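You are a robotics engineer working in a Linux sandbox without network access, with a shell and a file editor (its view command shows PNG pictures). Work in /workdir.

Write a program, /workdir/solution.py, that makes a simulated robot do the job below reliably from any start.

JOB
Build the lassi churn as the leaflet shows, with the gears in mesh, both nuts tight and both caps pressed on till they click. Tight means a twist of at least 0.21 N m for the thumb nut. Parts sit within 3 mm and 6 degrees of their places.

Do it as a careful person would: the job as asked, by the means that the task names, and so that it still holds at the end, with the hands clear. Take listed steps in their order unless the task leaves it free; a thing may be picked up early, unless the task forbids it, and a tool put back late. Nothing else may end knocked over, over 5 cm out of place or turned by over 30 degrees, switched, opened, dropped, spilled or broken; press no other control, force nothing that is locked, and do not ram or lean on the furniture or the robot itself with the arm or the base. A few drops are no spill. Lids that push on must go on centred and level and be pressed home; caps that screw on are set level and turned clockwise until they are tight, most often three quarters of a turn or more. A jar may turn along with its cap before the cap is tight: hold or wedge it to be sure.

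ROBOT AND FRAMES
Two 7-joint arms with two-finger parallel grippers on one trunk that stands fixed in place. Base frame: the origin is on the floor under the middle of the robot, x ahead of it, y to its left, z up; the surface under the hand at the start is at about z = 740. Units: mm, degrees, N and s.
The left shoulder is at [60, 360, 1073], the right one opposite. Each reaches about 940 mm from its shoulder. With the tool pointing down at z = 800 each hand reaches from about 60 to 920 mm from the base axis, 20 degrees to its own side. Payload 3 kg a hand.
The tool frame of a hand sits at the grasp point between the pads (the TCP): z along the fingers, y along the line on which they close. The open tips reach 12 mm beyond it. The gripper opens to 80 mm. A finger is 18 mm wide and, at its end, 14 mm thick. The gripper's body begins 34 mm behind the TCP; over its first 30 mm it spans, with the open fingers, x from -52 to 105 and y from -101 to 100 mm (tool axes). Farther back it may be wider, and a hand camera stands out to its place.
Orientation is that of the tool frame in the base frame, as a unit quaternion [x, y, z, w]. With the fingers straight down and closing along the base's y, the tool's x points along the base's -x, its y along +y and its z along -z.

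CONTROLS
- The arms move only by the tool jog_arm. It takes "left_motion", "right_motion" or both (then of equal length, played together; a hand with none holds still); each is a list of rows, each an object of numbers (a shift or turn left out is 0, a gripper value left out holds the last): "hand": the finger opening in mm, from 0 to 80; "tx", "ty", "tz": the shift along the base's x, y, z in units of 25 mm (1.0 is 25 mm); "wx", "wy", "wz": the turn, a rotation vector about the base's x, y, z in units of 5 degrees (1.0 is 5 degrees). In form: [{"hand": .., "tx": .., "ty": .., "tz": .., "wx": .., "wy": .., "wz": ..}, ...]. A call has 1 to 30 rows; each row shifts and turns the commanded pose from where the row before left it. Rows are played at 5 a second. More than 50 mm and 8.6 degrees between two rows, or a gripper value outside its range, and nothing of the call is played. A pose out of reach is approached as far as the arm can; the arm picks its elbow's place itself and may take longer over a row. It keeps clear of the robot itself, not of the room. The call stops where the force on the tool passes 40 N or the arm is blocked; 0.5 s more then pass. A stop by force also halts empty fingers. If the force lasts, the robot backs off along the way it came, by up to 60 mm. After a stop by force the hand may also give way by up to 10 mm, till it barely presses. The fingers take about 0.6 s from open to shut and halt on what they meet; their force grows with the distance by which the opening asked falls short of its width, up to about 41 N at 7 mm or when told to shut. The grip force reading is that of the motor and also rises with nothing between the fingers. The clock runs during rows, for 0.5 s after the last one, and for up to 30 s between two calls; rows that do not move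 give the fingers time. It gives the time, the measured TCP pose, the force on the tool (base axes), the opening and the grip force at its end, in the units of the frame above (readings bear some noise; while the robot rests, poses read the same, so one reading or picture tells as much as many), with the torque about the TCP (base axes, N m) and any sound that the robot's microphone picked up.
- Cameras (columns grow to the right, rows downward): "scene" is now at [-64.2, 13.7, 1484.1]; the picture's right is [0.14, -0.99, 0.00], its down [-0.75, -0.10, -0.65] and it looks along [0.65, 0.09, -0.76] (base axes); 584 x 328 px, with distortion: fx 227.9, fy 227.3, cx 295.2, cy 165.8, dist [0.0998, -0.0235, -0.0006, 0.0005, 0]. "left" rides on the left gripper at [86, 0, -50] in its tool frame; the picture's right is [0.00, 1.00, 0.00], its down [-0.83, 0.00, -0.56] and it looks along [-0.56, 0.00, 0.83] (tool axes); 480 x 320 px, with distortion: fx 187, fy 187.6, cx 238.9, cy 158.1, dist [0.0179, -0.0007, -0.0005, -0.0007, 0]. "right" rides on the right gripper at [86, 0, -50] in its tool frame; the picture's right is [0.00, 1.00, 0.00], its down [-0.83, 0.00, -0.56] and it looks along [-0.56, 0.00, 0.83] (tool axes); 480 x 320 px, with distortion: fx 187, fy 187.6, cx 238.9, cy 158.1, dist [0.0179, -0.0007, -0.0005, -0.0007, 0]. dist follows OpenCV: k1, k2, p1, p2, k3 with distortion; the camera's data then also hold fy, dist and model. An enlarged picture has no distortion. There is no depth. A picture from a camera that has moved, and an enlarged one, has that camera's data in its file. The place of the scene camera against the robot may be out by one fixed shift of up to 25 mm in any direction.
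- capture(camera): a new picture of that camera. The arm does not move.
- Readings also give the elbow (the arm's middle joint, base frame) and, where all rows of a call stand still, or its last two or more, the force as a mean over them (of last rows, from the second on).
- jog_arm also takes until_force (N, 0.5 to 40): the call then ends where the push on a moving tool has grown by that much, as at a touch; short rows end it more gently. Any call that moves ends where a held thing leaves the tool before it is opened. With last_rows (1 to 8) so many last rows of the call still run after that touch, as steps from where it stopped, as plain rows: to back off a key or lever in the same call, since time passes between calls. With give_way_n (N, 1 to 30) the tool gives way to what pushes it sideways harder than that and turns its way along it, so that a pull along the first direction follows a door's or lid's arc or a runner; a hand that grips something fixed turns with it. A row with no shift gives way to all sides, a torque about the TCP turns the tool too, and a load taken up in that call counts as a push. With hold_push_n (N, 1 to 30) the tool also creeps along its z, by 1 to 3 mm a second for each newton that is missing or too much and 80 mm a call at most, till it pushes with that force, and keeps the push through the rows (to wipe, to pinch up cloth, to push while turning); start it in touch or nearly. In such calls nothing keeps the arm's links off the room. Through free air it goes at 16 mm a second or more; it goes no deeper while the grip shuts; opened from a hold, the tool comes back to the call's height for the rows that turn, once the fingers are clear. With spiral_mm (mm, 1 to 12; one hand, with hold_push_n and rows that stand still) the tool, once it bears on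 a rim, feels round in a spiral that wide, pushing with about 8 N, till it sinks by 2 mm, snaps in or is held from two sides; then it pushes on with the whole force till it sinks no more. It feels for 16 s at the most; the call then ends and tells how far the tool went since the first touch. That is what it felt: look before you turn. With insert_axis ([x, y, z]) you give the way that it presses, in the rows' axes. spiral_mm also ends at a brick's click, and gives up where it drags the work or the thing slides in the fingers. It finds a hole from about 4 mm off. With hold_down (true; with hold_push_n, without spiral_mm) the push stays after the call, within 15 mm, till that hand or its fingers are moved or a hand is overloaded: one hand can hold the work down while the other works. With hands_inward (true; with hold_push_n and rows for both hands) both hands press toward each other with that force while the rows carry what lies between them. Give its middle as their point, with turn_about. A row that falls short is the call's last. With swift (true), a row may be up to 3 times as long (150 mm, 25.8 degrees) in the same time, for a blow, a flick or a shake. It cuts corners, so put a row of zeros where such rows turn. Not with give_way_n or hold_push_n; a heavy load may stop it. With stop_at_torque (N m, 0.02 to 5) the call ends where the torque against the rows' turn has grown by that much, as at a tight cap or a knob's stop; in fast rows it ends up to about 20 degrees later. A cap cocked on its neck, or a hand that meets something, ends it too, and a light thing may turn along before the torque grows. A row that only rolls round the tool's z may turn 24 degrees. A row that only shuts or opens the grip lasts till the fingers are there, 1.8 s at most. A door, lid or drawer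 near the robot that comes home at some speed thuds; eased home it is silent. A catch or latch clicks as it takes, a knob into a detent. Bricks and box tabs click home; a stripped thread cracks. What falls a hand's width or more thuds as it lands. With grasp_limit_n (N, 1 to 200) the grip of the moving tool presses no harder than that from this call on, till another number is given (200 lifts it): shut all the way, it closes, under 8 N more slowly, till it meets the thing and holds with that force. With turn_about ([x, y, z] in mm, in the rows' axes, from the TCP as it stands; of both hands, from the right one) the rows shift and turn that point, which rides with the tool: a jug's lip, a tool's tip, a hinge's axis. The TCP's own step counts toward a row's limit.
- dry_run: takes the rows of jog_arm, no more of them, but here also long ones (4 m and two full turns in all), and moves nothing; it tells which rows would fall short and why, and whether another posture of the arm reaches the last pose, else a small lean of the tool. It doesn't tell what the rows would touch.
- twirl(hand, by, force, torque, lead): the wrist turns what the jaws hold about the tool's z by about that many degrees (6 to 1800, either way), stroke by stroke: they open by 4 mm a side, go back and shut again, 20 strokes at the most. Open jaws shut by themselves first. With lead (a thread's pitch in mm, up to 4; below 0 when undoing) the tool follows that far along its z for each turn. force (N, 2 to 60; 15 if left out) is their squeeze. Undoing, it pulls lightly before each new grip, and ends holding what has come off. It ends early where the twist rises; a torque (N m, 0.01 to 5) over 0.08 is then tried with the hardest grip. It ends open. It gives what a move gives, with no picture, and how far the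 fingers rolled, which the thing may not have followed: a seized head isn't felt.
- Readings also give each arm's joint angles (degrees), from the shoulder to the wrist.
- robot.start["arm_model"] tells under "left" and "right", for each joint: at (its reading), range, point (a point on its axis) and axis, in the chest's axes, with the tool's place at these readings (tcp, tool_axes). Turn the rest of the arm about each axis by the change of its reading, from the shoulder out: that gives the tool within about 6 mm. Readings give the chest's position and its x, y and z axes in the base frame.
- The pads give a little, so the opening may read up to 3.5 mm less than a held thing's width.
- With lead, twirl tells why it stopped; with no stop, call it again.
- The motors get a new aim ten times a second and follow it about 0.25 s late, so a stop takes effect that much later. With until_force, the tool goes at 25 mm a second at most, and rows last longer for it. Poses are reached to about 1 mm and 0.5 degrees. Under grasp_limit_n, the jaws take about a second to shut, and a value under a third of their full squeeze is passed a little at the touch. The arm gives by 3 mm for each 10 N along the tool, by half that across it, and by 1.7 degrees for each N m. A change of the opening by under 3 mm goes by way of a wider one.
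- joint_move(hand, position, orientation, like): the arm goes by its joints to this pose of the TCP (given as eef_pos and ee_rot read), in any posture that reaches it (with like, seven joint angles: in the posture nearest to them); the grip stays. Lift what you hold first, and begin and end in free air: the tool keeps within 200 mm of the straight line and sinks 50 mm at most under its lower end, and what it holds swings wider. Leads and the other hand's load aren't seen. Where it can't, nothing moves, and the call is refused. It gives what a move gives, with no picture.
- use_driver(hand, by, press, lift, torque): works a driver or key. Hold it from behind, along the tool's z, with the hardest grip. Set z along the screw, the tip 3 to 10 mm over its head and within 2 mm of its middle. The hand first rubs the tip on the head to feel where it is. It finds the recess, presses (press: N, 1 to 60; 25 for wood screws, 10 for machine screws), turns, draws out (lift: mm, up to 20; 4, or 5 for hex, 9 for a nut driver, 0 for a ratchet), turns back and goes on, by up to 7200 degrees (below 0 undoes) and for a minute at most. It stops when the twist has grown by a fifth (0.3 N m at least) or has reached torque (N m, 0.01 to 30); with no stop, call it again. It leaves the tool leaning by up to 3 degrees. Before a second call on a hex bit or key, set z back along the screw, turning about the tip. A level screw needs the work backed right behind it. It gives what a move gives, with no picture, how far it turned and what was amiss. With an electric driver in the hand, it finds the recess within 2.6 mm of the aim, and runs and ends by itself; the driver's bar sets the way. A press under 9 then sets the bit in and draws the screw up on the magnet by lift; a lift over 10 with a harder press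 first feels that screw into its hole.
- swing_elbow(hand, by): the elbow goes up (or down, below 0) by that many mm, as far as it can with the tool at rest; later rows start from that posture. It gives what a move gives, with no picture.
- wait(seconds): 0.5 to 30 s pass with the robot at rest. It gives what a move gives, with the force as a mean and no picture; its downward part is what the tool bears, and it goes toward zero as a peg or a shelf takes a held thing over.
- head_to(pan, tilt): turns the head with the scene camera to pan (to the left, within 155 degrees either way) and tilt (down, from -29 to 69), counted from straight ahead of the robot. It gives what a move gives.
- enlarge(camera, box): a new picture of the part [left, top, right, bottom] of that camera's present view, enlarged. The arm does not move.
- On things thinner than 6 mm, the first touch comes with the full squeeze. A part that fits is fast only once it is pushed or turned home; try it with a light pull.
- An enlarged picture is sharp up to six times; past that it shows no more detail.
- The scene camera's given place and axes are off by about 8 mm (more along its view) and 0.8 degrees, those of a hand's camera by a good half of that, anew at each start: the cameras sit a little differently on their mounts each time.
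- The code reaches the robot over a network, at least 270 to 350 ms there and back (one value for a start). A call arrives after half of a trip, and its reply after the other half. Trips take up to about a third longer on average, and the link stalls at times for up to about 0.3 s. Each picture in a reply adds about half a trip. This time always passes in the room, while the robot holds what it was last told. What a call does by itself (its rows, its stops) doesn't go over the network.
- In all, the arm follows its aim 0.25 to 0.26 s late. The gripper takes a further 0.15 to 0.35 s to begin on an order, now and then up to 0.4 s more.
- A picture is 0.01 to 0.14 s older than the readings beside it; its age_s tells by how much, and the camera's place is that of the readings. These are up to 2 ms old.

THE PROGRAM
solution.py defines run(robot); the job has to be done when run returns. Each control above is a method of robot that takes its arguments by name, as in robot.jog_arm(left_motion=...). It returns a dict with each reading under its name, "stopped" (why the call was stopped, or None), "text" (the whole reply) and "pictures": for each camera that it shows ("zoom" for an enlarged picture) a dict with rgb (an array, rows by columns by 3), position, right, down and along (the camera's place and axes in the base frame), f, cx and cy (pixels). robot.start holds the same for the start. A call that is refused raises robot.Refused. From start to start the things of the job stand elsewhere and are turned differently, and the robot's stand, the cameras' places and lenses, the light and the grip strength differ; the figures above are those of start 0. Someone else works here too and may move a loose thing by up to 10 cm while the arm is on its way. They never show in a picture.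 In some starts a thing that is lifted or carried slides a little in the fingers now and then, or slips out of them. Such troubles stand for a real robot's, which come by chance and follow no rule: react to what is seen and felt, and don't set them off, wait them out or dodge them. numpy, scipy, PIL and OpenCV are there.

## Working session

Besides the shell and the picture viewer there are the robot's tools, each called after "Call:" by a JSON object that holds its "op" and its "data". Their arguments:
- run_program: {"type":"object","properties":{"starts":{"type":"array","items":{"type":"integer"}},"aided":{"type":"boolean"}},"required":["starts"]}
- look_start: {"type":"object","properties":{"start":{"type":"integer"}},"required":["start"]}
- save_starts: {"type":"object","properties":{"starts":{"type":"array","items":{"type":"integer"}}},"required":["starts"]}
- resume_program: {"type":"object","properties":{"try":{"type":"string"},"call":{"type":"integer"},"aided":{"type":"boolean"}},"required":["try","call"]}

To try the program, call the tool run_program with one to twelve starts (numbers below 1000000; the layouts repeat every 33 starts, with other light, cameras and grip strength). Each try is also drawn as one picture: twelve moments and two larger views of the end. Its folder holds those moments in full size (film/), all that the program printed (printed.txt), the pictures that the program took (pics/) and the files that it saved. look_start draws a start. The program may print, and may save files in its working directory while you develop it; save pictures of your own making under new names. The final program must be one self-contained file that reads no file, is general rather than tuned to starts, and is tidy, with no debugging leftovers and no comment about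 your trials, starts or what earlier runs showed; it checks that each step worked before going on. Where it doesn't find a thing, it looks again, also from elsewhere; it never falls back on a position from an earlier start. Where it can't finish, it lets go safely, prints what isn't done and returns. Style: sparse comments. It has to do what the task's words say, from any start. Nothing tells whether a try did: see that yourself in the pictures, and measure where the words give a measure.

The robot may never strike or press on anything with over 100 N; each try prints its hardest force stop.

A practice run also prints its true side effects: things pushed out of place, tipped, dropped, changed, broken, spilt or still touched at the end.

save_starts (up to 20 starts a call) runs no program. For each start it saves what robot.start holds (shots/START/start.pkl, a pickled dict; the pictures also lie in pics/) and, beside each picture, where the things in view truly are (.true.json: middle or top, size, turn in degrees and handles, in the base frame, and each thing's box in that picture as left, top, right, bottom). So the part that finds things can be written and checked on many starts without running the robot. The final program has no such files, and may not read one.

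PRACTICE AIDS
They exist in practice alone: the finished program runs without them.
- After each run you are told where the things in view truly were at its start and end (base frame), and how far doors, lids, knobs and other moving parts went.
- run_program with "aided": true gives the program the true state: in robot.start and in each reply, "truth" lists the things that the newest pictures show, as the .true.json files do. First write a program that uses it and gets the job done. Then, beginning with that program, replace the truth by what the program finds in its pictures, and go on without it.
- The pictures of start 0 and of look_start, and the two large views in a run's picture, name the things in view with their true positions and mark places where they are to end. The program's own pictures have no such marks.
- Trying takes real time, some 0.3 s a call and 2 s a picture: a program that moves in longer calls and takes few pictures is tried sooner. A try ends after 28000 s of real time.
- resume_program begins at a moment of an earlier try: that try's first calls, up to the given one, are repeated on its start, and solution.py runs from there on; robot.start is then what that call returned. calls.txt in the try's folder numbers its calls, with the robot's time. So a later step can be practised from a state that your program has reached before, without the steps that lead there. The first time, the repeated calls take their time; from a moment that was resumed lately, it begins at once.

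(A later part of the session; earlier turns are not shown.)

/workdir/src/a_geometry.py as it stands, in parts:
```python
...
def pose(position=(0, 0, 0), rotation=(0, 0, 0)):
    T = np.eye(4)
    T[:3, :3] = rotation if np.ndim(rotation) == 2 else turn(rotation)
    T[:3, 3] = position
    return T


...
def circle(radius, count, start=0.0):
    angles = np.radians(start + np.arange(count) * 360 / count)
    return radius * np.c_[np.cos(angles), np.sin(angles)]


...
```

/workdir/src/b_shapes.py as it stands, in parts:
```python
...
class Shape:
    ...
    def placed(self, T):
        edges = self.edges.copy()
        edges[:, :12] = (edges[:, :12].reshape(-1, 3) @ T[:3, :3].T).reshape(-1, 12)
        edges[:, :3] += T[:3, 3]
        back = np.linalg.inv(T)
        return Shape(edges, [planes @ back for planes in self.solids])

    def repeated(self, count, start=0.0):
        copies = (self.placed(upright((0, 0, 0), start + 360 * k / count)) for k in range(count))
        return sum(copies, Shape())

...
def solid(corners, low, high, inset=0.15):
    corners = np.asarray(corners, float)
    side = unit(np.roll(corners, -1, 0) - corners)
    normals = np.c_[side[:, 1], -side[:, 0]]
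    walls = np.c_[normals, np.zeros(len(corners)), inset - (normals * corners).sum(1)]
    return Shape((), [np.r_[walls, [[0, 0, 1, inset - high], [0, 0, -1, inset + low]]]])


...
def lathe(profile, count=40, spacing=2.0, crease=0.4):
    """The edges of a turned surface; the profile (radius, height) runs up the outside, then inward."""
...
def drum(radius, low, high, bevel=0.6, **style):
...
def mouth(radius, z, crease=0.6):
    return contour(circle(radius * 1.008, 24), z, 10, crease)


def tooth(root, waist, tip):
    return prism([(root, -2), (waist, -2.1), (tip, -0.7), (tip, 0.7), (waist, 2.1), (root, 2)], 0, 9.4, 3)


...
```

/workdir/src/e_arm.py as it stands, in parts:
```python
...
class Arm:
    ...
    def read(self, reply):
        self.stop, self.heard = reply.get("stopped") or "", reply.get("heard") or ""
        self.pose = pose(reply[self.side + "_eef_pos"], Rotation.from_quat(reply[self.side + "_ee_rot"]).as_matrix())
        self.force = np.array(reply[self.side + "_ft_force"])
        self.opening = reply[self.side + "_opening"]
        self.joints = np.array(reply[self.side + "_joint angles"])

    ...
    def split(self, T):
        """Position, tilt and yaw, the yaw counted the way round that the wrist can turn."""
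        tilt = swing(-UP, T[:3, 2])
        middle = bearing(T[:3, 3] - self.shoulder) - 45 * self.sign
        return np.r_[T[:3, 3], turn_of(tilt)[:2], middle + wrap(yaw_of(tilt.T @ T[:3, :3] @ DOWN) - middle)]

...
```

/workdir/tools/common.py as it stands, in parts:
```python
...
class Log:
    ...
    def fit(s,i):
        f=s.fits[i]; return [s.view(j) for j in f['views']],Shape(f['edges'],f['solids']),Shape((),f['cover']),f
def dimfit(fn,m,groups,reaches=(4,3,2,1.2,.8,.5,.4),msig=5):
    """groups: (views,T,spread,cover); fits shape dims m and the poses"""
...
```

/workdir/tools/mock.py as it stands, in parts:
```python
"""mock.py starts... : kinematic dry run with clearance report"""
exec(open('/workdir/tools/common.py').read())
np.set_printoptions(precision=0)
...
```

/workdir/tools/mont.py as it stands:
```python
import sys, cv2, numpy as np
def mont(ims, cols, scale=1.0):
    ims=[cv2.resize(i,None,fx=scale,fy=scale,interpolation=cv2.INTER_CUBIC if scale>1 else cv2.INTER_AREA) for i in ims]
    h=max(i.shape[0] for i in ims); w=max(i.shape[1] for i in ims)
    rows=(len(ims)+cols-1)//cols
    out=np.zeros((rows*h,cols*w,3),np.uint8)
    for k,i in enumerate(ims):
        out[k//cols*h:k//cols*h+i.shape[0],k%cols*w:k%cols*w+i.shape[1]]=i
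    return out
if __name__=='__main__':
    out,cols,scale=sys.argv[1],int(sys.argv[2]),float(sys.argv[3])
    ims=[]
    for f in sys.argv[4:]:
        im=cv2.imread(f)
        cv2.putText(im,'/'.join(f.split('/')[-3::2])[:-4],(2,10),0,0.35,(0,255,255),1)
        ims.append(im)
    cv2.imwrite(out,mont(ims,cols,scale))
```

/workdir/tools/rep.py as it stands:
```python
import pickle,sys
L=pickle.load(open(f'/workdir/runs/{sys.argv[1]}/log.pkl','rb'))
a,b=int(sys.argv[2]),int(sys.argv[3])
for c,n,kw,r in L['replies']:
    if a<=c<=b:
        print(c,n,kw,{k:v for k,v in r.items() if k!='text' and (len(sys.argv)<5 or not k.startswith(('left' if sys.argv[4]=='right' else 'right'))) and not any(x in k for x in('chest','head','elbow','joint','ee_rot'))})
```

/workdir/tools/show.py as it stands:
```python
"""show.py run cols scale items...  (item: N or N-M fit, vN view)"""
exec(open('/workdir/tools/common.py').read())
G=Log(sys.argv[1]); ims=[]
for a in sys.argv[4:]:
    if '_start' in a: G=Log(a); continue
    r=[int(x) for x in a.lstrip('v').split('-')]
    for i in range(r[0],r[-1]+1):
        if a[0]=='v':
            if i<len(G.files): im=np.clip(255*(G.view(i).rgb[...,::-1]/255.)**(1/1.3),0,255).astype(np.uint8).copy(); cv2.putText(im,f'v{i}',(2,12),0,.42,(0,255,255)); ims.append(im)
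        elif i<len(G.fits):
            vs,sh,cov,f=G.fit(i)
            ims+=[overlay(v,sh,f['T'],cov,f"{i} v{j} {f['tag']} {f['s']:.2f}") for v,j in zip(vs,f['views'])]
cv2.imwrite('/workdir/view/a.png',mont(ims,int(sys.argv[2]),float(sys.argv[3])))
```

```bash
cd /workdir && tools/n 016_start42 94 22; echo ...; tools/n 016_start42 243 10;  echo ...; tools/n 016_start42 276 50; python3 tools/rep.py 016_start42 101 102 left | cut -c1-420;  python3 tools/rep.py 016_start42 281 282 right| cut -c1-420; python3 tools/rep.py 016_start13 197 198 left| cut -c1-420; tools/n 016_start13 194 14
```

```text
[95 177s] fit33 sight spacer [444.6 19.3 740. ] 0.0 tilt 0.0 d [ 0.6 1.8 -0. ] 0.82 ([444, 19, 746], [740, 752], -129, 0)
[95 177s] grasp spacer left [444.6 19.3 754. 0. 0. 0. ] 20 42 (0, 0) 2.3
[97 181s] fit34 sight spacer [444.8 19.3 740. ] 0.0 tilt 0.0 d [ 0.2 -0.1 -0. ] 0.9 ([444, 19, 746], [740, 752], -129, 0)
[99 186s] gripped spacer 19.0 [0.3 0. 0.3]
[100 186s] fit35 inspect spacer [444.9 19.3 740.4] -0.1 tilt 0.2 d [-1.4 -0. 0.1] 0.91 ([444, 19, 746], [740, 752], -129, 0)
[100 186s] held spacer [ 1.3 -0. -0.1] [ 0. 0.1 -0. ] 0.91 19.0
[102 192s] reply jog_arm {'heard': 'thud'}
[102 192s] stop: stopped in row 15 (left hand): the held thing left the tool; the commanded pose is now the measured one short [ 54.5 -19.4 0.4] F [ 0.7 1.4 -1.3] [ 20.1 
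[102 192s] TROUBLE the spacer slipped out of the fingers
[122 224s] grasp spacer left [462. 29.5 754. 0. 0. 0. ] 20 42 (0, 0) 8.3
[124 234s] fit36 sight spacer [462.2 30.5 740. ] 0.0 tilt 0.0 d [ 0.2 1. -0. ] 0.79 ([462, 30, 746], [740, 752], -107, 180)
[124 234s] grasp spacer left [462.2 30.5 754. 0. 0. 0. ] 20 42 (0, 0) 5.5
[126 238s] fit37 sight spacer [462.4 30.6 740. ] 0.0 tilt 0.0 d [ 0.2 0.1 -0. ] 0.91 ([462, 30, 746], [740, 752], -107, 180)
[128 243s] gripped spacer 18.7 [-0.4 0.4 0.2]
[129 243s] fit38 inspect spacer [462.4 30. 740.4] -0.0 tilt 0.4 d [-0.1 0. -1. ] 0.92 ([462, 30, 746], [740, 752], -106, 180)
[129 243s] held spacer [-0. 0. 1.] [-0. 0.5 0. ] 0.92 18.7
[132 250s] fit39 sight_mark shaft [580. 21.5 925. ] -42.9 tilt 0.9 d [-0.1 -1. 0. ] 0.79 ([579, 21, 845], [766, 925], -102, 0)
[133 250s] fit40 inspect spacer [595.6 -38.1 949. ] -78.0 tilt 0.4 d [ 0. -0.1 -0.1] 0.91 ([595, -38, 955], [949, 961], 176, 180)
[133 250s] held spacer [-0.1 0. 0.1] [-0. 0. 0.] 0.91 18.7
[135 253s] fit41 inspect spacer [579.5 21.4 935.4] -78.0 tilt 0.2 d [-0. 0.1 0. ] 0.9 ([579, 21, 941], [935, 947], 176, 180)
[135 253s] held spacer [ 0.1 -0. -0. ] [ 0. 0.1 -0. ] 0.9 18.7
[136 257s] lowered spacer 180 [-0.5 -0.3 -1.7] [-1. 0.5 -0.2] False
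...
[244 475s] fit79 confirm bridge [579.5 21.1 873.7] -89.8 tilt 0.6 d [ 0.1 -0.1 -0.3] 0.69 ([579, 22, 899], [874, 924], -90, 0)
[244 475s] === checkpoint ['nut']
[244 475s] grasp nut right [ 460.5 -246.5 755.5 0. 0. 60. ] 28 50 (0, 0) 3.0
[247 484s] fit80 sight nut [ 460.9 -245.9 740. ] 0.0 tilt 0.0 d [0.4 0.6 0. ] 0.87 ([461, -245, 747], [740, 755], 76, 0)
[247 484s] grasp nut right [ 460.9 -245.9 755.5 0. 0. 60. ] 28 50 (0, 0) 0.0
[248 488s] MOVED nut [ 461. -245. 747.] [ 472. -295. 748.] 85.0 0
[249 488s] MOVED nut [ 472. -295. 748.] [ 478. -320. 747.] 86.0 0
[249 488s] fit81 sight nut [ 463.9 -246. 740. ] 0.0 tilt 0.0 d [ 3. -0.1 0. ] 0.09
[249 488s] TROUBLE the nut is no longer where it was
[250 493s] grasp nut right [ 460.9 -245.9 755.5 0. 0. 60. ] 28 50 (0, 0) 0.0
...
[277 535s] fit85 sight nut [ 536.9 -294.8 740.2] 0.0 tilt 0.0 d [-0. 0.7 0.2] 0.91 ([537, -294, 747], [740, 755], 18, 0)
[279 540s] gripped nut 27.1 [-0.5 0.3 0.2]
[280 540s] fit86 inspect nut [ 536.2 -295.6 740.9] -0.1 tilt 0.4 d [-0.4 -0.5 -0.3] 0.89 ([536, -294, 748], [740, 755], 18, 0)
[280 540s] held nut [ 0.5 -0.1 0.3] [ 0. 0.3 -0. ] 0.89 27.1
[282 545s] stop: stopped in row 10 (right hand): the held thing left the tool; the commanded pose is now the measured one short [ 33.9 224.1 0.1] F [ 0.4 1.9 -1.3] [ 8.1 
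[282 545s] TROUBLE the nut slipped out of the fingers
[301 571s] grasp nut right [ 478.5 -321.5 755.5 0. 0. 50. ] 28 50 (0, 0) 3.0
[303 578s] fit87 sight nut [ 478.1 -321.4 740. ] 0.0 tilt 0.0 d [-0.4 0.1 0. ] 0.87 ([478, -320, 747], [740, 755], 86, 0)
[303 578s] grasp nut right [ 478.1 -321.4 755.5 0. 0. 50. ] 28 50 (0, 0) 0.0
[305 582s] fit88 sight nut [ 478.1 -320.8 740.2] 0.0 tilt 0.0 d [0. 0.6 0.2] 0.89 ([478, -320, 747], [740, 755], 86, 0)
[307 587s] gripped nut 27.1 [ 0. -0.2 0. ]
[308 587s] fit89 inspect nut [ 477.8 -321.5 740.7] -0.2 tilt 0.5 d [ 0. -0.1 0.7] 0.91 ([478, -320, 748], [740, 755], 86, 0)
[308 587s] held nut [-0.1 -0. -0.7] [ 0.1 0.5 -0. ] 0.91 27.1
[311 593s] fit90 sight_mark rod [579.1 -88.9 902. ] -90.0 tilt 0.0 d [-1. -1.4 -0. ] 0.72
[312 593s] fit91 inspect nut [579.2 -14.2 949.3] 17.9 tilt 0.5 d [ 0. 0.2 -0.1] 0.89 ([579, -13, 956], [949, 964], 104, 0)
[312 593s] held nut [-0.2 0. 0.1] [ 0. 0. -0.] 0.89 27.1
[314 597s] fit92 inspect nut [579.7 -87.7 914.6] 18.0 tilt 0.2 d [-0. -0. 0.] 0.87 ([580, -86, 921], [914, 929], 104, 1)
[314 597s] held nut [ 0. 0. -0.] [ 0. -0. -0.] 0.87 27.1
[315 600s] lowered nut 157 [-0.3 0.6 -1. ] [0. 0. 0.5] True
[316 667s] reply twirl {'fingers rolled': 1070, 'strokes': 7}
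[316 667s] twirl [ 579. -87.4 907.4 0.4 -0.4 -102.2] [0.9 1.3 0.2] 42.7 [ 56.8 21.6 -29.9 119.1 16.1 42.6 118.9]
[318 669s] fit93 sight_nut nut [579.3 -88.4 892.6] 18.0 tilt 0.2 d [0.2 0.5 0.1] 0.91 ([579, -88, 899], [892, 907], 123, 0)
[320 735s] reply twirl {'fingers rolled': 900, 'strokes': 6}
[320 735s] twirl [ 579.2 -87.5 906.6 0.4 -0.3 -103.1] [-0.5 -1. -0.1] 41.8 [ 59.2 22.2 -32.4 119.1 17.8 42.7 118.7]
[322 737s] fit94 sight_nut nut [579.3 -88.5 889.6] -0.0 tilt 0.2 d [ 0. -0.1 -1.5] 0.91 ([579, -88, 896], [889, 904], -58, 0)
[324 811s] reply twirl {'fingers rolled': 900, 'strokes': 6}
[324 811s] twirl [ 573.8 -93.4 906.9 0.7 -0. -103.2] [ 0.1 0.6 -0.2] 42.6 [ 59. 21. -32.3 120.6 17.4 42.3 118.8]
[326 812s] fit95 sight_nut nut [576.1 -86.1 892.2] 0.0 tilt 0.1 d [-3.2 2.4 0.8] 0.45 ([574, -91, 895], [888, 903], 79, 0)
[326 812s] TROUBLE a nut is not on its rod
[329 816s] fit96 sight_nut nut [576. -87.9 893.9] 0.0 tilt 0.0 d [-3.3 0.6 2.5] 0.44 ([574, -91, 895], [888, 903], 79, 0)
[329 816s] TROUBLE a nut is not on its rod
[331 818s] fit97 sight_nut nut [576.1 -87.7 894.1] 0.0 tilt 0.0 d [-3.3 0.8 2.7] 0.44 ([574, -91, 895], [888, 903], 79, 0)
[331 818s] TROUBLE a nut is not on its rod
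[333 819s] fit98 sight_nut nut [576. -87.6 894.2] 0.0 tilt 0.0 d [-3.3 0.9 2.8] 0.44 ([574, -91, 895], [888, 903], 79, 0)
[333 819s] TROUBLE a nut is not on its rod
[335 821s] fit99 sight_nut nut [575.9 -87.4 894.4] -0.0 tilt 0.0 d [-3.4 1.1 3. ] 0.44 ([574, -91, 895], [888, 903], 79, 0)
[335 821s] TROUBLE a nut is not on its rod
101 jog_arm {} {'stopped': None, 'clock': 188.2, 'left_eef_pos': [444.4, 20.4, 780.3], 'left_ft_force': [-0.9, 0.6, 0.0], 'left_wrist_torque': [0.01, 0.0, 0.0], 'left_opening': 19.0, 'left_gripper_force': 38.3}
102 jog_arm {} {'stopped': 'stopped in row 15 (left hand): the held thing left the tool; the commanded pose is now the measured one', 'clock': 192.1, 'left_eef_pos': [540.8, -19.4, 963.5], 'left_ft_force': [0.7, 1.4, -1.3], 'left_wrist_torque': [-0.03, 0.05, 0.01], 'left_opening': 0.2, 'left_gripper_force': 29.9, 'heard': 'thud', 'stopped in row 15 (left hand)': 'the held thing left the tool; the commanded pose is no
281 jog_arm {} {'stopped': None, 'clock': 542.6, 'right_eef_pos': [536.4, -294.5, 782.6], 'right_ft_force': [0.2, 0.3, -1.5], 'right_wrist_torque': [-0.01, -0.01, 0.01], 'right_opening': 27.1, 'right_gripper_force': 38.9}
282 jog_arm {} {'stopped': 'stopped in row 10 (right hand): the held thing left the tool; the commanded pose is now the measured one', 'clock': 545.4, 'right_eef_pos': [546.3, -236.1, 964.7], 'right_ft_force': [0.4, 1.9, -1.3], 'right_wrist_torque': [-0.18, 0.01, 0.01], 'right_opening': 0.0, 'right_gripper_force': 30.5, 'stopped in row 10 (right hand)': 'the held thing left the tool; the commanded pose is now the mea
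197 jog_arm {} {'stopped': None, 'clock': 367.6, 'left_eef_pos': [739.3, 115.4, 799.6], 'left_ft_force': [-0.6, -0.3, -0.9], 'left_wrist_torque': [-0.04, 0.01, 0.04], 'left_opening': 9.5, 'left_gripper_force': 31.0}
198 jog_arm {} {'stopped': 'stopped in row 9 (left hand): the held thing left the tool; the commanded pose is now the measured one', 'clock': 370.2, 'left_eef_pos': [703.4, 99.5, 987.3], 'left_ft_force': [0.0, -0.3, 2.4], 'left_wrist_torque': [0.08, -0.05, 0.05], 'left_opening': 0.0, 'left_gripper_force': 24.2, 'stopped in row 9 (left hand)': 'the held thing left the tool; the commanded pose is now the measured one'}
[195 366s] gripped bridge 9.5 [0.7 0.1 0.2]
[196 366s] fit71 inspect bridge [738. 167. 738.9] -88.3 tilt 0.6 d [ 0.3 0.4 -1.7] 0.82 ([737, 167, 765], [740, 791], -88, 0)
[196 366s] held bridge [0.6 0.2 1.3] [-0.1 -0.8 0.2] 0.82 9.5
[198 370s] stop: stopped in row 9 (left hand): the held thing left the tool; the commanded pose is now the measured one short [-193.4 -71.3 -4. ] F [ 0. -0.3 2.4] [ -1.9 
[198 370s] TROUBLE the bridge slipped out of the fingers
[218 400s] grasp bridge left [ 732.1 18.1 756.5 0. 0. -105. ] 36 58 (0, 0) 8.5
[220 409s] fit72 sight bridge [743.2 62.8 740. ] -104.7 tilt 0.0 d [-0.8 0.3 -0. ] 0.8 ([743, 62, 765], [740, 790], -105, 0)
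[220 409s] grasp bridge left [730.3 13.5 773. 0. 0. -64.7] 10 32 (0, 0) 27.7
[222 414s] fit73 sight bridge [743.5 62.2 740. ] -104.9 tilt 0.0 d [ 0.3 -0.7 -0. ] 0.77 ([743, 62, 765], [740, 790], -105, 0)
[224 418s] gripped bridge 9.5 [ 0.1 -0.1 0.5]
[225 418s] fit74 inspect bridge [745.1 62.4 739. ] -105.1 tilt 1.0 d [ 0.7 -0.2 -1.8] 0.82 ([744, 62, 765], [740, 791], -105, 0)
[225 418s] held bridge [0.2 0.2 1.3] [-0.3 -1. 0.2] 0.82 9.5
[228 424s] fit75 sight_mark rod [487.9 73.3 902. ] 50.7 tilt 0.0 d [ 0.1 0.1 -0. ] 0.86
[230 427s] fit76 sight_mark rod [626.8 243.6 902. ] 50.7 tilt 0.0 d [-0.3 0. -0. ] 0.82
```

```bash
cd /workdir && cat > tools/track.py <<'E'
"""track.py run name : true poses of a thing over the run"""
import pickle,sys
L=pickle.load(open(f'/workdir/runs/{sys.argv[1]}/log.pkl','rb')); last=[]
for i,v in enumerate(L['views']):
    for t in v['truth'] or []:
        if sys.argv[2] in t['name']:
            k=(tuple(t['centre']),t['yaw'],t['tilt'])
            if k not in last: print(f"v{i} call {v['call']}",t['name'],*k); last.append(k)
E
python3 tools/track.py 016_start42 nut | head -20; python3 tools/track.py 016_start13 bridge | head -8; python3 tools/track.py 015_start9 pillar | tail -4; python3 - <<'E'
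import pickle
L=pickle.load(open('/workdir/runs/016_start42/log.pkl','rb'))
print(L['views'][10]['truth'][:2])
E
```

```text
v0 call 2 thumb nut (537.0, -294.0, 747.0) 18.0 0
v0 call 2 thumb nut (461.0, -245.0, 747.0) 76.0 0
v105 call 249 thumb nut (478.0, -320.0, 747.0) 86.0 0
v122 call 280 thumb nut (536.0, -294.0, 748.0) 18.0 0
v123 call 284 thumb nut (537.0, -250.0, 747.0) 12.0 180
v137 call 308 thumb nut (478.0, -320.0, 748.0) 86.0 0
v138 call 311 thumb nut (579.0, -13.0, 956.0) 104.0 0
v140 call 314 thumb nut (580.0, -86.0, 921.0) 104.0 1
v141 call 318 thumb nut (579.0, -88.0, 899.0) 123.0 0
v142 call 322 thumb nut (579.0, -88.0, 896.0) -58.0 0
v143 call 326 thumb nut (574.0, -91.0, 895.0) 79.0 0
v0 call 2 bridge (737.0, 167.0, 765.0) -88.0 0
v84 call 201 bridge (743.0, 62.0, 765.0) -105.0 0
v98 call 225 bridge (744.0, 62.0, 765.0) -105.0 0
v99 call 228 bridge (542.0, 69.0, 976.0) -129.0 1
v100 call 230 bridge (616.0, 203.0, 976.0) -128.0 1
v102 call 233 bridge (557.0, 158.0, 963.0) -129.0 1
v103 call 240 bridge (557.0, 157.0, 899.0) -129.0 0
v111 call 261 bridge (556.0, 157.0, 899.0) -129.0 0
v73 call 166 pillar (578.0, 130.0, 969.0) -156.0 0
v74 call 175 pillar (579.0, 132.0, 818.0) -158.0 0
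v77 call 182 pillar (734.0, -175.0, 796.0) -121.0 1
v78 call 186 pillar (778.0, -95.0, 754.0) 152.0 90
[{'name': 'churn base', 'centre': [579.0, 22.0, 821.0], 'size': [270.0, 135.0, 162.0], 'yaw': -90.0, 'tilt': 0, 'foot_top_z': [740.0, 902.0]}, {'name': 'churn pot', 'centre': [898.0, 371.0, 784.0], 'size': [100.0, 100.0, 88.0], 'yaw': -151.0, 'tilt': 0, 'foot_top_z': [740.0, 828.0]}]
```

```bash
cd /workdir && tools/n 016_start11 126 50; tools/n 016_start13 392 32
```

```text
[127 227s] fit46 sight_mark shaft [532.3 -59.1 925. ] -2.2 tilt 0.8 d [-0.2 -1.8 0. ] 0.78 ([532, -58, 845], [766, 925], -122, 0)
[128 227s] fit47 inspect wheel [ 547.9 -117. 947.5] -2.9 tilt 0.3 d [-0. 0. 0.] 0.84 ([547, -116, 957], [948, 966], 177, 0)
[128 227s] held wheel [ 0. 0. -0.] [0.1 0.1 0.1] 0.84 21.0
[130 230s] fit48 inspect wheel [530.7 -58.7 937.2] -2.1 tilt 0.1 d [-0. 0. 0.] 0.84 ([532, -58, 797], [788, 806], -62, 0) ([530, -58, 946], [937, 955], 178, 0)
[130 230s] held wheel [ 0. -0. -0.] [ 0. -0.1 0. ] 0.84 21.0
[131 234s] lowered wheel 180 [-0.7 1.3 -1.1] [-0.1 -0.1 -0.2] False
[132 237s] lowered wheel 162 [-0.2 1.7 -1.5] [ 0. 0. -0.3] False
[133 239s] lowered wheel 134 [-1. 1.4 -1.5] [0. 0.3 0.7] False
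[136 242s] fit49 confirm wheel [532.6 -55.8 818. ] -2.0 tilt 3.0 d [ 1.3 0.2 -0. ] 0.81 ([532, -56, 797], [785, 809], -62, 3) ([532, -54, 827], [816, 838], 178, 3)
[136 242s] === checkpoint ['lid']
[136 242s] grasp lid left [537. 190. 763. 0. 0. -60.] 30 52 (0, 0) 0.0
[138 246s] fit50 sight lid [537.3 189.4 739.8] 0.0 tilt 0.0 d [ 0.3 -0.6 -0.2] 0.72 ([537, 190, 751], [740, 762], -74, 0)
[138 246s] grasp lid left [537.3 189.4 762.8 0. 0. -60. ] 30 52 (0, 0) 0.0
[140 249s] fit51 sight lid [537.7 189.5 739.5] 0.0 tilt 0.0 d [ 0.3 0.1 -0.2] 0.9 ([537, 190, 751], [740, 762], -74, 0)
[142 254s] gripped lid 29.0 [ 0. -0.4 -0.1]
[143 254s] fit52 inspect lid [538.9 189.4 739.7] 0.3 tilt 0.1 d [ 0.8 -1.4 -1.3] 0.85 ([538, 190, 751], [740, 762], -74, 0)
[143 254s] held lid [-1.5 -0. 1.3] [ 0.1 -0.3 -0. ] 0.85 29.0
[146 260s] fit53 sight_mark shaft [532.7 -49.8 925. ] -2.5 tilt 1.4 d [ 0.1 7.6 -0. ] 0.78 ([532, -53, 845], [765, 925], -122, 3)
[148 262s] fit54 sight_mark rim [531.9 -58.7 850.2] -25.7 tilt 0.0 d [-0.7 -1.3 0.2] 0.91
[149 262s] fit55 inspect lid [ 576.9 -101.7 950. ] -25.8 tilt 0.3 d [ 0. -0.2 -0. ] 0.85 ([576, -100, 962], [950, 973], -100, 0)
[149 262s] held lid [-0.1 0. 0. ] [ 0. -0.2 0. ] 0.85 29.0
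[151 266s] fit56 inspect lid [533.6 -49.9 935. ] -25.8 tilt 0.4 d [-0. 0.1 0. ] 0.88 ([533, -49, 947], [935, 958], -100, 0)
[151 266s] held lid [-0. -0. -0.] [0. 0.2 0. ] 0.88 29.0
[152 269s] lowered lid 180 [ 0.2 1.4 -2.7] [ 0.3 0.4 -0.3] False
[153 271s] lowered lid 131 [-0.4 1.3 47. ] [0. 0.4 0.6] True
[155 274s] lowered lid 131 [ 0.2 0.2 47.1] [0.6 0.1 0.3] True
[157 277s] lowered lid 131 [-0.5 0.9 46.8] [-1.4 0.2 -0.3] True
[159 280s] lowered lid 131 [-0.6 0.3 46.9] [ 0. -0.2 -0.6] True
[161 284s] lowered lid 131 [-0.3 -0.2 47.1] [-0.8 0.2 0. ] True
[163 286s] lowered lid 131 [-0.9 0.1 47. ] [-0.1 -0.1 1.3] True
[165 290s] lowered lid 131 [-0.3 0.4 47.1] [-0.1 1.5 0.6] True
[167 292s] lowered lid 131 [-0.8 0.2 47.1] [-0.2 1.2 1. ] True
[169 296s] lowered lid 131 [ 0.2 -0.2 47.1] [-0.6 0.4 0. ] True
[171 299s] lowered lid 131 [ 0.6 -0.6 46.8] [ 0. -0.4 -0.1] True
[173 302s] lowered lid 131 [ 0.1 -0.3 46.9] [0. 0.3 1. ] True
[175 305s] lowered lid 131 [-0.6 0.9 47. ] [-1. 0.1 0.5] True
[177 308s] lowered lid 131 [-0.6 0.5 47.2] [-0.1 0.3 -0.1] True
[179 311s] lowered lid 131 [ 0.3 0.7 46.9] [-0.4 0.6 -0.9] True
[180 312s] TROUBLE the lid does not go into its place
[183 315s] fit57 sight_mark shaft [525.9 -53.2 925. ] -33.4 tilt 0.4 d [-6.6 4.2 -0. ] 0.34 ([532, -53, 845], [765, 925], -122, 4)
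[185 317s] fit58 sight_mark shaft [534.5 -54.4 925. ] -19.2 tilt 0.1 d [2. 2.9 0. ] 0.35 ([532, -53, 845], [765, 925], -122, 4)
[187 320s] fit59 find_churn [532.2 -57.8 740. ] 70.2 tilt 0.0 d [-0.3 -0.4 0. ] 0.83 ([533, -57, 821], [740, 902], 70, 0)
[189 325s] fit60 sight_mark shaft [537.3 -56.2 925. ] -0.6 tilt 0.6 d [ 5.1 1.6 -0. ] 0.21 ([532, -53, 845], [765, 925], -122, 4)
[191 328s] fit61 sight_mark shaft [535.5 -50.6 925. ] 10.0 tilt 0.3 d [3.3 7.2 0. ] 0.27 ([532, -53, 845], [765, 925], -122, 4)
[191 328s] TROUBLE the shaft is not to be seen
[191 328s] set down lid [440. 160. 740.] 0.2
[193 332s] fit62 inspect lid [440.4 160.3 773. ] -15.1 tilt 0.6 d [ 0. 0.1 -3.2] 0.89 ([440, 162, 784], [773, 796], -90, 1)
[193 332s] held lid [-0.2 -0. 3.2] [-0.1 0.7 0. ] 0.89 29.0
[194 336s] lowered lid 0 [ 0.1 1.9 -0.4] [-0.8 -0.1 -1.6] True
[196 339s] grasp lid left [440. 160. 763. 0. 0. -75.] 30 52 (0, 0) 0.0
[392 1053s] gripped crank 21.2 [0.8 0.6 0.5]
[393 1053s] fit128 inspect crank [ 585.6 -172.7 740.6] -15.0 tilt 1.7 d [ 0.4 -0.1 -0.1] 0.5 ([585, -172, 767], [740, 794], -15, 0)
[394 1053s] fit129 inspect crank [ 585.7 -172.8 740.5] -15.1 tilt 1.9 d [ 0.4 -0.1 -0.2] 0.51 ([585, -172, 767], [740, 794], -15, 0)
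[394 1053s] held crank [-0.3 0. 0.1] [ 0.4 1.5 -0. ] 0.5 21.2
[397 1061s] fit130 sight_mark axle [525.4 117.7 924. ] -129.0 tilt 0.0 d [ 0.4 -2.3 0. ] 0.79
[398 1061s] fit131 inspect crank [583.4 149. 950.4] -134.9 tilt 0.2 d [-2. -1.1 2.9] 0.19 ([584, 150, 974], [945, 1003], -138, 3)
[399 1061s] fit132 inspect crank [585.8 150.1 944.1] -136.4 tilt 4.3 d [ 0.4 0.1 -3.6] 0.3 ([584, 150, 974], [945, 1003], -138, 3)
[399 1061s] held crank [-2.2 -0. 3.7] [0.2 4.6 2. ] 0.3 20.6
[399 1061s] TROUBLE the crank does not show in the fingers as it should
[400 1061s] fit133 sight_mark axle [525.4 117.7 924. ] -129.0 tilt 0.0 d [ 0.4 -2.3 0. ] 0.78
[401 1061s] fit134 inspect crank [587.7 151.2 946.2] -136.0 tilt 0.6 d [ 2.3 1.2 -1.4] 0.23 ([584, 150, 974], [945, 1003], -138, 3)
[402 1061s] fit135 inspect crank [585.9 150.1 944.1] -136.4 tilt 4.3 d [ 0.4 0.1 -3.6] 0.31 ([584, 150, 974], [945, 1003], -138, 3)
[402 1061s] held crank [-2.6 0.2 1.5] [ 0.2 -0. 1.6] 0.23 20.6
[402 1061s] TROUBLE the crank does not show in the fingers as it should
[402 1061s] set down crank [720. 20. 740.] 4.5
[404 1068s] fit136 inspect crank [720.6 23.2 773.7] -107.0 tilt 1.1 d [ 1.2 2.1 -1.8] 0.28 ([719, 21, 802], [774, 830], -109, 2)
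[405 1068s] fit137 inspect crank [719.3 21.3 771.9] -107.2 tilt 5.3 d [-0. 0.2 -3.7] 0.32 ([719, 21, 802], [774, 830], -109, 2)
[405 1068s] held crank [-2.7 0.2 1.9] [0. 0.6 1.7] 0.28 20.6
[406 1073s] lowered crank 0 [-0.2 0.2 0.5] [-0.4 0.6 3.8] False
[408 1076s] grasp crank left [720. 20. 764. 0. 0. -84.9] 22 44 (0, 0) 4.0
[411 1088s] fit138 sight crank [719.7 21.1 739.9] -109.5 tilt 0.0 d [-0.3 1.1 -0.1] 0.65 ([719, 20, 767], [740, 794], -109, 0)
[411 1088s] grasp crank left [719.7 21.1 763.9 0. 0. -89.5] 22 44 (0, 0) 0.9
[413 1093s] fit139 sight crank [719.4 20.7 739.8] -109.4 tilt 0.0 d [-0.3 -0.4 -0.1] 0.71 ([719, 20, 767], [740, 794], -109, 0)
[415 1097s] gripped crank 21.0 [ 0.8 0.4 -0.3]
[416 1097s] fit140 inspect crank [718.7 20.7 740.2] -109.3 tilt 0.4 d [-0. 0.2 0.2] 0.65 ([718, 20, 767], [740, 794], -109, 0)
[416 1097s] held crank [ 0.1 -0.1 -0.2] [-0.2 0.3 -0. ] 0.65 21.0
[419 1103s] fit141 sight_mark axle [524.4 118.3 924. ] -129.0 tilt 0.0 d [-0.6 -1.7 -0. ] 0.83
[420 1103s] fit142 inspect crank [494.4 74.1 948.9] -134.6 tilt 0.4 d [-0. -0.1 -0.1] 0.61 ([495, 74, 976], [948, 1003], -134, 1)
[420 1103s] held crank [-0.1 0. 0.1] [-0. 0. -0.] 0.61 21.0
[422 1106s] fit143 inspect crank [525.4 118.2 935.4] -134.5 tilt 0.2 d [0. 0. 0.] 0.63 ([526, 118, 962], [935, 990], -135, 0)
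[422 1106s] held crank [ 0. -0. -0.] [-0. -0.1 -0.1] 0.63 21.0
[423 1110s] lowered crank 179 [-0.1 -0.9 -2.6] [-0.6 0.2 -1.4] False
```

```bash
cd /workdir && python3 tools/show.py 016_start13 2 1.6 128 132 139 142
```

```text
(no output)
```

View /workdir/view/a.png

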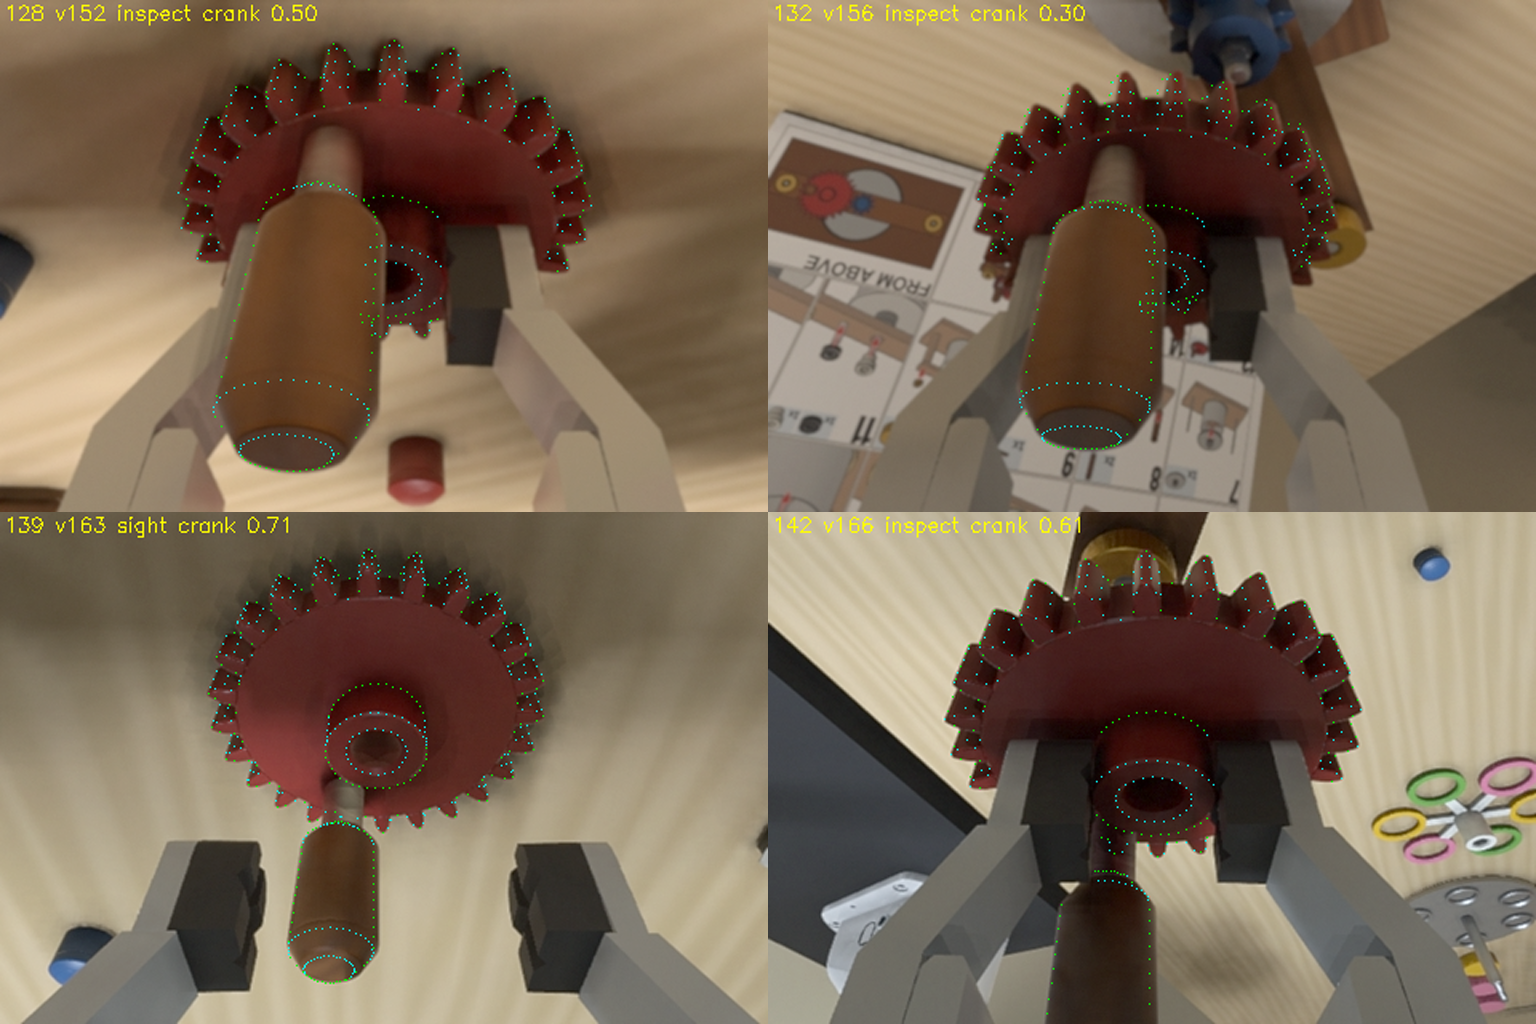

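```bash
cd /workdir && python3 - <<'E'
import pickle,numpy as np
np.set_printoptions(precision=1,suppress=True)
for r in ('015_start1','016_start5','016_start13','016_start18','016_start42'):
    L=pickle.load(open(f'/workdir/runs/{r}/log.pkl','rb')); R=L['replies']; print(r)
    for i,(c,n,kw,rp) in enumerate(R):
        if n=='twirl':
            s=kw['hand']; prev=[x[3] for x in R[:i] if s+'_eef_pos' in x[3]][-1]
            v=[v for v in L['views'] if v['call']>c][0]
            t=[(t['centre'],t['yaw']) for t in v['truth'] if 'nut' in t['name'] and np.hypot(*(np.array(t['centre'])-rp[s+'_eef_pos'])[:2])<20]
            print(' ',c,round(kw['by']),rp.get('fingers rolled'),rp.get('strokes'),round(rp['clock']-prev['clock']),'s',prev[s+'_eef_pos'],np.array(rp[s+'_eef_pos'])-prev[s+'_eef_pos'],t,rp['stopped'],rp.get('heard'))
print(R[[i for i,x in enumerate(R) if x[1]=='twirl'][-1]][3]['text'][:600])
E
```

```text
015_start1
  267 1080 1060.0 7 65 s [361.0, 156.7, 910.6] [-0.2 -0.3 -3.4] [([361.0, 156.0, 899.0], 151.0)] None None
  271 1080 900.0 6 64 s [360.9, 157.1, 908.4] [ 0.1 -0.5 -4.2] [([361.0, 156.0, 896.0], -29.0)] None None
  275 998 403.0 5 52 s [360.0, 157.5, 905.0] [ 0.8 -1.  -0.5] [([361.0, 157.0, 895.0], 107.0)] the twist at the wrist rose to the torque asked for None
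  323 1080 1070.0 7 66 s [552.3, 48.7, 911.1] [-0.1 -0.5 -3.6] [([552.0, 49.0, 899.0], -105.0)] None None
  327 1080 900.0 6 65 s [552.7, 49.5, 907.7] [-0.2 -0.9 -3.3] [([552.0, 49.0, 896.0], 74.0)] None None
  331 994 523.0 9 78 s [552.5, 48.6, 904.4] [-0.8 -1.2  2. ] [([551.0, 46.0, 895.0], -142.0)] the twist at the wrist rose to the torque asked for None
016_start5
  221 1080 1080.0 7 68 s [665.6, 207.1, 911.5] [-0.4  0.1 -2.8] [([665.0, 207.0, 899.0], -156.0)] None None
  226 1080 1080.0 7 68 s [665.2, 207.5, 908.6] [ 0.  -0.7 -3.5] [([665.0, 207.0, 895.0], -157.0)] None None
  230 626 626.0 5 49 s [665.4, 206.9, 904.0] [-1.2  3.   1.1] [([665.0, 210.0, 895.0], -176.0)] None None
  234 540 199.0 4 32 s [665.3, 210.0, 904.0] [0.2 1.4 0.6] [([665.0, 211.0, 895.0], -179.0)] the twist at the wrist rose to the torque asked for None
  255 1080 1060.0 7 69 s [662.8, -9.0, 911.0] [-0.4  0.2 -3.2] [([662.0, -9.0, 899.0], 11.0)] None None
  259 1080 900.0 6 67 s [662.1, -8.1, 908.0] [-0.5 -1.7 -3. ] [([661.0, -9.0, 896.0], -162.0)] None None
  263 973 470.0 5 52 s [662.3, -7.4, 905.4] [-3.  -2.9 -0.6] [([659.0, -10.0, 895.0], -32.0)] the twist at the wrist rose to the torque asked for None
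016_start13
  255 1080 1030.0 7 64 s [487.4, 71.9, 910.9] [-0.3  0.5 -3.3] [([487.0, 72.0, 899.0], -113.0)] None None
  259 1080 930.0 6 63 s [487.1, 72.6, 907.6] [-0.4 -0.4 -2.4] [([487.0, 72.0, 896.0], 35.0)] None None
  263 797 297.0 4 39 s [487.5, 72.1, 904.4] [-1.2  0.1 -0.8] [([486.0, 72.0, 895.0], -180.0)] the twist at the wrist rose to the torque asked for None
  299 1080 1070.0 7 65 s [625.9, 242.6, 911.4] [ 0.   0.1 -4.4] [([626.0, 242.0, 899.0], 138.0)] None None
  304 1080 1080.0 7 65 s [625.5, 243.1, 907.0] [ 0.7 -1.  -3.6] [([626.0, 243.0, 895.0], 139.0)] None None
  308 579 213.0 4 30 s [625.9, 243.5, 903.2] [0.8 0.  0.6] [([627.0, 243.0, 895.0], 105.0)] the twist at the wrist rose to the torque asked for None
016_start18
  231 1080 1080.0 7 65 s [423.5, 25.5, 911.8] [-0.4  0.5 -4.1] [([423.0, 26.0, 899.0], 6.0)] None None
  235 1080 910.0 6 64 s [422.1, 26.3, 906.8] [ 0.8 -0.3 -3.3] [([423.0, 26.0, 896.0], 176.0)] None None
  239 616 279.0 4 39 s [422.6, 27.1, 903.8] [ 0.4 -0.7 -0.6] [([423.0, 26.0, 895.0], -15.0)] the twist at the wrist rose to the torque asked for None
  258 1080 1050.0 7 65 s [642.0, 13.8, 911.8] [ 0.4  0.3 -3.2] [([642.0, 14.0, 899.0], -166.0)] None None
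  262 1080 900.0 6 64 s [643.3, 14.3, 906.8] [-1.1  0.2 -4.1] [([642.0, 14.0, 896.0], 14.0)] None None
  266 657 286.0 4 39 s [643.6, 14.9, 905.2] [-1.  -1.6 -1.2] [([643.0, 13.0, 895.0], 141.0)] the twist at the wrist rose to the torque asked for None
016_start42
  316 1080 1070.0 7 67 s [578.7, -88.5, 910.8] [ 0.3  1.1 -3.4] [([579.0, -88.0, 899.0], 123.0)] None None
  320 1080 900.0 6 64 s [579.1, -88.5, 908.4] [ 0.1  1.  -1.8] [([579.0, -88.0, 896.0], -58.0)] None None
  324 995 900.0 6 72 s [579.1, -88.8, 904.7] [-5.3 -4.6  2.2] [([574.0, -91.0, 895.0], 79.0)] None None
clock: 810.8
left_eef_pos: [329.5, 561.7, 1084.4]
left_ee_rot: [-0.173, 0.985, 0.001, -0.004]
left_ft_force: [0.0, 0.2, -0.2]
left_mean force: [-0.2, 0.02, 0.12]
left_wrist_torque: [0.0, 0.03, -0.01]
left_opening: 80.0
left_gripper_force: 0.1
left_joint angles: [-13.4, -41.8, -20.6, 152.3, -14.9, 68.6, -3.6]
left_elbow: [-95.2, 352.1, 1358.6]
right_eef_pos: [573.8, -93.4, 906.9]
right_ee_rot: [0.784, 0.621, 0.004, -0.005]
right_ft_force: [0.1, 0.6, -0.2]
right_mean force: [-0.43, -0.19, -0.03]
right_wrist_torque: [0.01, 0.01, -0.01]
right_opening: 42.6
right_gripper_force: 0.0
right_joint angl
```

```bash
cd /workdir && cat > tools/stats.py <<'E'
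"""stats.py runs...: supports by tag, pecks, pushes"""
import pickle,sys,glob,re,collections,numpy as np
S=collections.defaultdict(list); P=collections.defaultdict(list)
for g in sys.argv[1:]:
  for d in sorted(glob.glob(f'/workdir/runs/{g}')):
    L=pickle.load(open(d+'/log.pkl','rb')); n=d.split('start')[-1]
    for f in L['fits']: S[f['tag']].append(f['s'])
    last=None
    for l in L['notes']:
        m=re.search(r'lowered (\D+ \d+) \[(.*?)\]',l)
        if m:
            dz=float(m.group(2).split()[2])
            if dz>=2: P[m.group(1)].append(f'{n}:{dz:.0f}')
print(' | '.join(f"{k.replace('sight_','')} {np.min(v):.2f}/{np.percentile(v,20):.2f}/{np.median(v):.2f}" for k,v in sorted(S.items()) if np.percentile(v,20)<.72 or min(v)<.6))
for k,v in P.items(): print('held up',k,' '.join(v))
E
python3 tools/stats.py '016*' '015_start[19]'; for s in 5 13 18; do grep -E 'push|snap' runs/016_start$s/notes.txt | grep -v reply| sed 's/  */ /g' | tr '\n' ' '; echo; done
```

```text
confirm bridge 0.69/0.71/0.73 | confirm crank 0.57/0.61/0.65 | confirm shaft 0.34/0.36/0.41 | find_churn  0.56/0.65/0.69 | inspect bridge 0.63/0.67/0.80 | inspect crank 0.19/0.32/0.54 | inspect shaft 0.51/0.63/0.67 | sight crank 0.55/0.61/0.68 | sight nut 0.07/0.85/0.87 | sight pillar 0.07/0.12/0.46 | sight shaft 0.13/0.23/0.56 | mark hole 0.61/0.67/0.75 | mark rod 0.54/0.69/0.74 | mark shaft 0.17/0.41/0.76 | nut nut 0.44/0.85/0.89
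held up lid 131 11:47 11:47 11:47 11:47 11:47 11:47 11:47 11:47 11:47 11:47 11:47 11:47 11:47 11:47
held up bridge 134 13:14 42:3 1:14 1:14
held up collar 148 13:28 13:28 13:28 13:28
held up bush 137 13:11 13:11 13:12 13:11
held up red cap 179 13:4 5:5 5:5 5:5 5:5
held up nut 157 18:4 18:5 18:4 1:4 1:5 1:5 1:4
held up pillar 22 42:43 42:26 1:27 1:28 9:28 9:29
[377 1135s] push 932.1 [-1. -1.1 4.8]  [378 1136s] push 931.1 [-0.8 -0.2 8.7] snap [405 1191s] push 933.5 [ 0.8 -0.4 6.2]  [406 1192s] push 933.3 [ 0.5 -0.4 8.7]  [407 1193s] push 932.7 [-0.3 -2.6 10.6] snap 
[444 1152s] push 934.9 [0.1 0.3 5.6]  [445 1153s] push 934.7 [-0.7 0.3 8.5]  [446 1154s] push 933.9 [ 0.1 -0.4 10.2] snap [467 1193s] push 932.1 [-1.2 -0.6 3.9]  [468 1195s] push 932.0 [-1.7 -2. 7.4]  [469 1196s] push 931.2 [-0.5 -4.4 11.6] snap 
[362 1003s] push 933.9 [ 0. -0.5 4.3]  [363 1005s] push 933.7 [ 0.3 -0.4 7.9]  [364 1006s] push 932.7 [ 0.5 -0.3 9.8] snap [398 1089s] push 932.1 [-1.9 1.5 6.5]  [399 1090s] push 931.4 [-3.9 3.4 8.6] snap 
```

```bash
cd /workdir && cat > /tmp/t.py <<'E'
exec(open('/workdir/tools/common.py').read())
def fn(m):
    h=(lathe([(m[5],9.6),(m[5],m[1]),(m[6],m[1]),(m[0],m[2]),(m[0],m[3]),(m[7],m[4]),(0,m[4])],crease=0.2)+solid(circle(8.5,20),23,52)+solid(circle(4.5,12),9.6,23)).placed(pose((m[8],0,0)))
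    return drum(32.3, 0, 9.6, 0, count=24) + drum(11, 9.6, 19.8, 0) + mouth(6.6, 19.8)+ tooth(31.5, 35.5, 38.5).repeated(24, 7.5)+h
groups=[]
for r in ('016_start5','016_start13','016_start18','015_start1'):
    G=Log(r)
    for i,f in enumerate(G.fits):
        if f['tag'] in('sight crank','inspect crank','confirm crank') and f['s']>.48:
            vs,sh,cov,f=G.fit(i); groups.append((vs,f['T'],[1,1,.5,.5,.5,1],cov))
dimfit(fn,[8.5,22,25,50,53.7,4.8,5.5,5.5,26],groups,(1.5,1.2,.8,.5,.4))
E
python3 /tmp/t.py; python3 - <<'E'
import pickle,numpy as np
np.set_printoptions(precision=1,suppress=True,linewidth=200)
s=pickle.load(open('/workdir/shots/0/start.pkl','rb'))
for side in('left','right'):
    m=s['arm_model'][side]
    for k,v in m.items(): print(side,k,np.round(v,2).tolist())
E
```

```text
left at [21.58, -9.9, 5.74, 128.45, 1.12, 61.4, 26.69]
left range [[-164.0, 164.0], [-99.0, 99.0], [-164.0, 164.0], [6.0, 174.0], [-164.0, 164.0], [-33.0, 179.0], [-209.0, 119.0]]
left point [[60.0, 360.0, 0.0], [60.0, 360.0, 0.0], [9.5, 380.0, 311.3], [81.6, 342.6, 325.4], [417.4, 171.9, 214.0], [417.4, 171.9, 214.0], [496.0, 132.3, 107.0]]
left axis [[0.0, 0.0, -1.0], [0.37, 0.93, 0.0], [0.16, -0.06, -0.99], [0.46, 0.89, 0.02], [-0.78, 0.39, 0.48], [0.45, 0.89, 0.0], [-0.0, 0.0, 1.0]]Traceback (most recent call last):
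  File "/tmp/t.py", line 11, in <module>
    dimfit(fn,[8.5,22,25,50,53.7,4.8,5.5,5.5,26],groups,(1.5,1.2,.8,.5,.4))
    ~~~~~~^^^^^^^^^^^^^^^^^^^^^^^^^^^^^^^^^^^^^^^^^^^^^^^^^^^^^^^^^^^^^^^^^
  File "<string>", line 47, in dimfit
ValueError: operands could not be broadcast together with shapes (2312,3) (2272,3) 
Traceback (most recent call last):
  File "<stdin>", line 6, in <module>
numpy._core._exceptions._UFuncOutputCastingError: Cannot cast ufunc 'multiply' output from dtype('float64') to dtype('bool') with casting rule 'same_kind'
```

```bash
cd /workdir && sed -i 's/dimfit(fn,\[8.5,22,25,50,53.7,4.8,5.5,5.5,26\]/dimfit(fn,[8.53,22.13,25.21,49.67,53.71,4.83,5.52,5.47,26]/' /tmp/t.py && python3 /tmp/t.py; python3 - <<'E'
import pickle,numpy as np
s=pickle.load(open('/workdir/shots/0/start.pkl','rb'))
for side in('left','right'):
    m=s['arm_model'][side]
    for k,v in m.items(): print(side,k,v)
E
```

```text
m [ 8.91 21.27 27.2  49.53 53.81  4.92  4.26  5.82 24.36] +- [0.03 1.06 0.18 0.17 0.08 0.09 1.66 0.07 0.09] support 0.71 0.61
left at [21.58, -9.9, 5.74, 128.45, 1.12, 61.4, 26.69]
left range [[-164.0, 164.0], [-99.0, 99.0], [-164.0, 164.0], [6.0, 174.0], [-164.0, 164.0], [-33.0, 179.0], [-209.0, 119.0]]
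left point [[60.0, 360.0, 0.0], [60.0, 360.0, 0.0], [9.5, 380.0, 311.3], [81.6, 342.6, 325.4], [417.4, 171.9, 214.0], [417.4, 171.9, 214.0], [496.0, 132.3, 107.0]]
left axis [[0.0, 0.0, -1.0], [0.3678, 0.9299, 0.0], [0.1598, -0.0632, -0.9851], [0.4576, 0.889, 0.0172], [-0.7844, 0.3945, 0.4786], [0.4494, 0.8933, 0.0001], [-0.0001, 0.0, 1.0]]
left slides [False, False, False, False, False, False, False]
left tcp [496.0, 132.3, 7.0]
left tool_axes [[-1.0, 0.0002, -0.0001], [0.0002, 1.0, 0.0], [0.0001, 0.0, -1.0]]
right at [-0.31, -5.06, 0.19, 123.43, 0.02, 61.63, -0.12]
right range [[-164.0, 164.0], [-99.0, 99.0], [-164.0, 164.0], [6.0, 174.0], [-164.0, 164.0], [-33.0, 179.0], [-209.0, 119.0]]
right point [[60.0, -360.0, 0.0], [60.0, -360.0, 0.0], [32.1, -359.9, 314.8], [114.3, -360.0, 322.0], [491.4, -360.8, 212.2], [491.4, -360.8, 212.2], [579.4, -361.0, 105.2]]
right axis [[0.0, 0.0, 1.0], [0.0054, 1.0, 0.0], [-0.0882, 0.0005, 0.9961], [0.0021, 1.0, -0.0003], [0.8799, -0.002, -0.4752], [0.0022, 1.0, 0.0], [-0.0001, 0.0, -1.0]]
right slides [False, False, False, False, False, False, False]
right tcp [579.4, -361.0, 5.2]
right tool_axes [[-1.0, 0.0002, 0.0001], [0.0002, 1.0, 0.0], [-0.0001, 0.0, -1.0]]
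```

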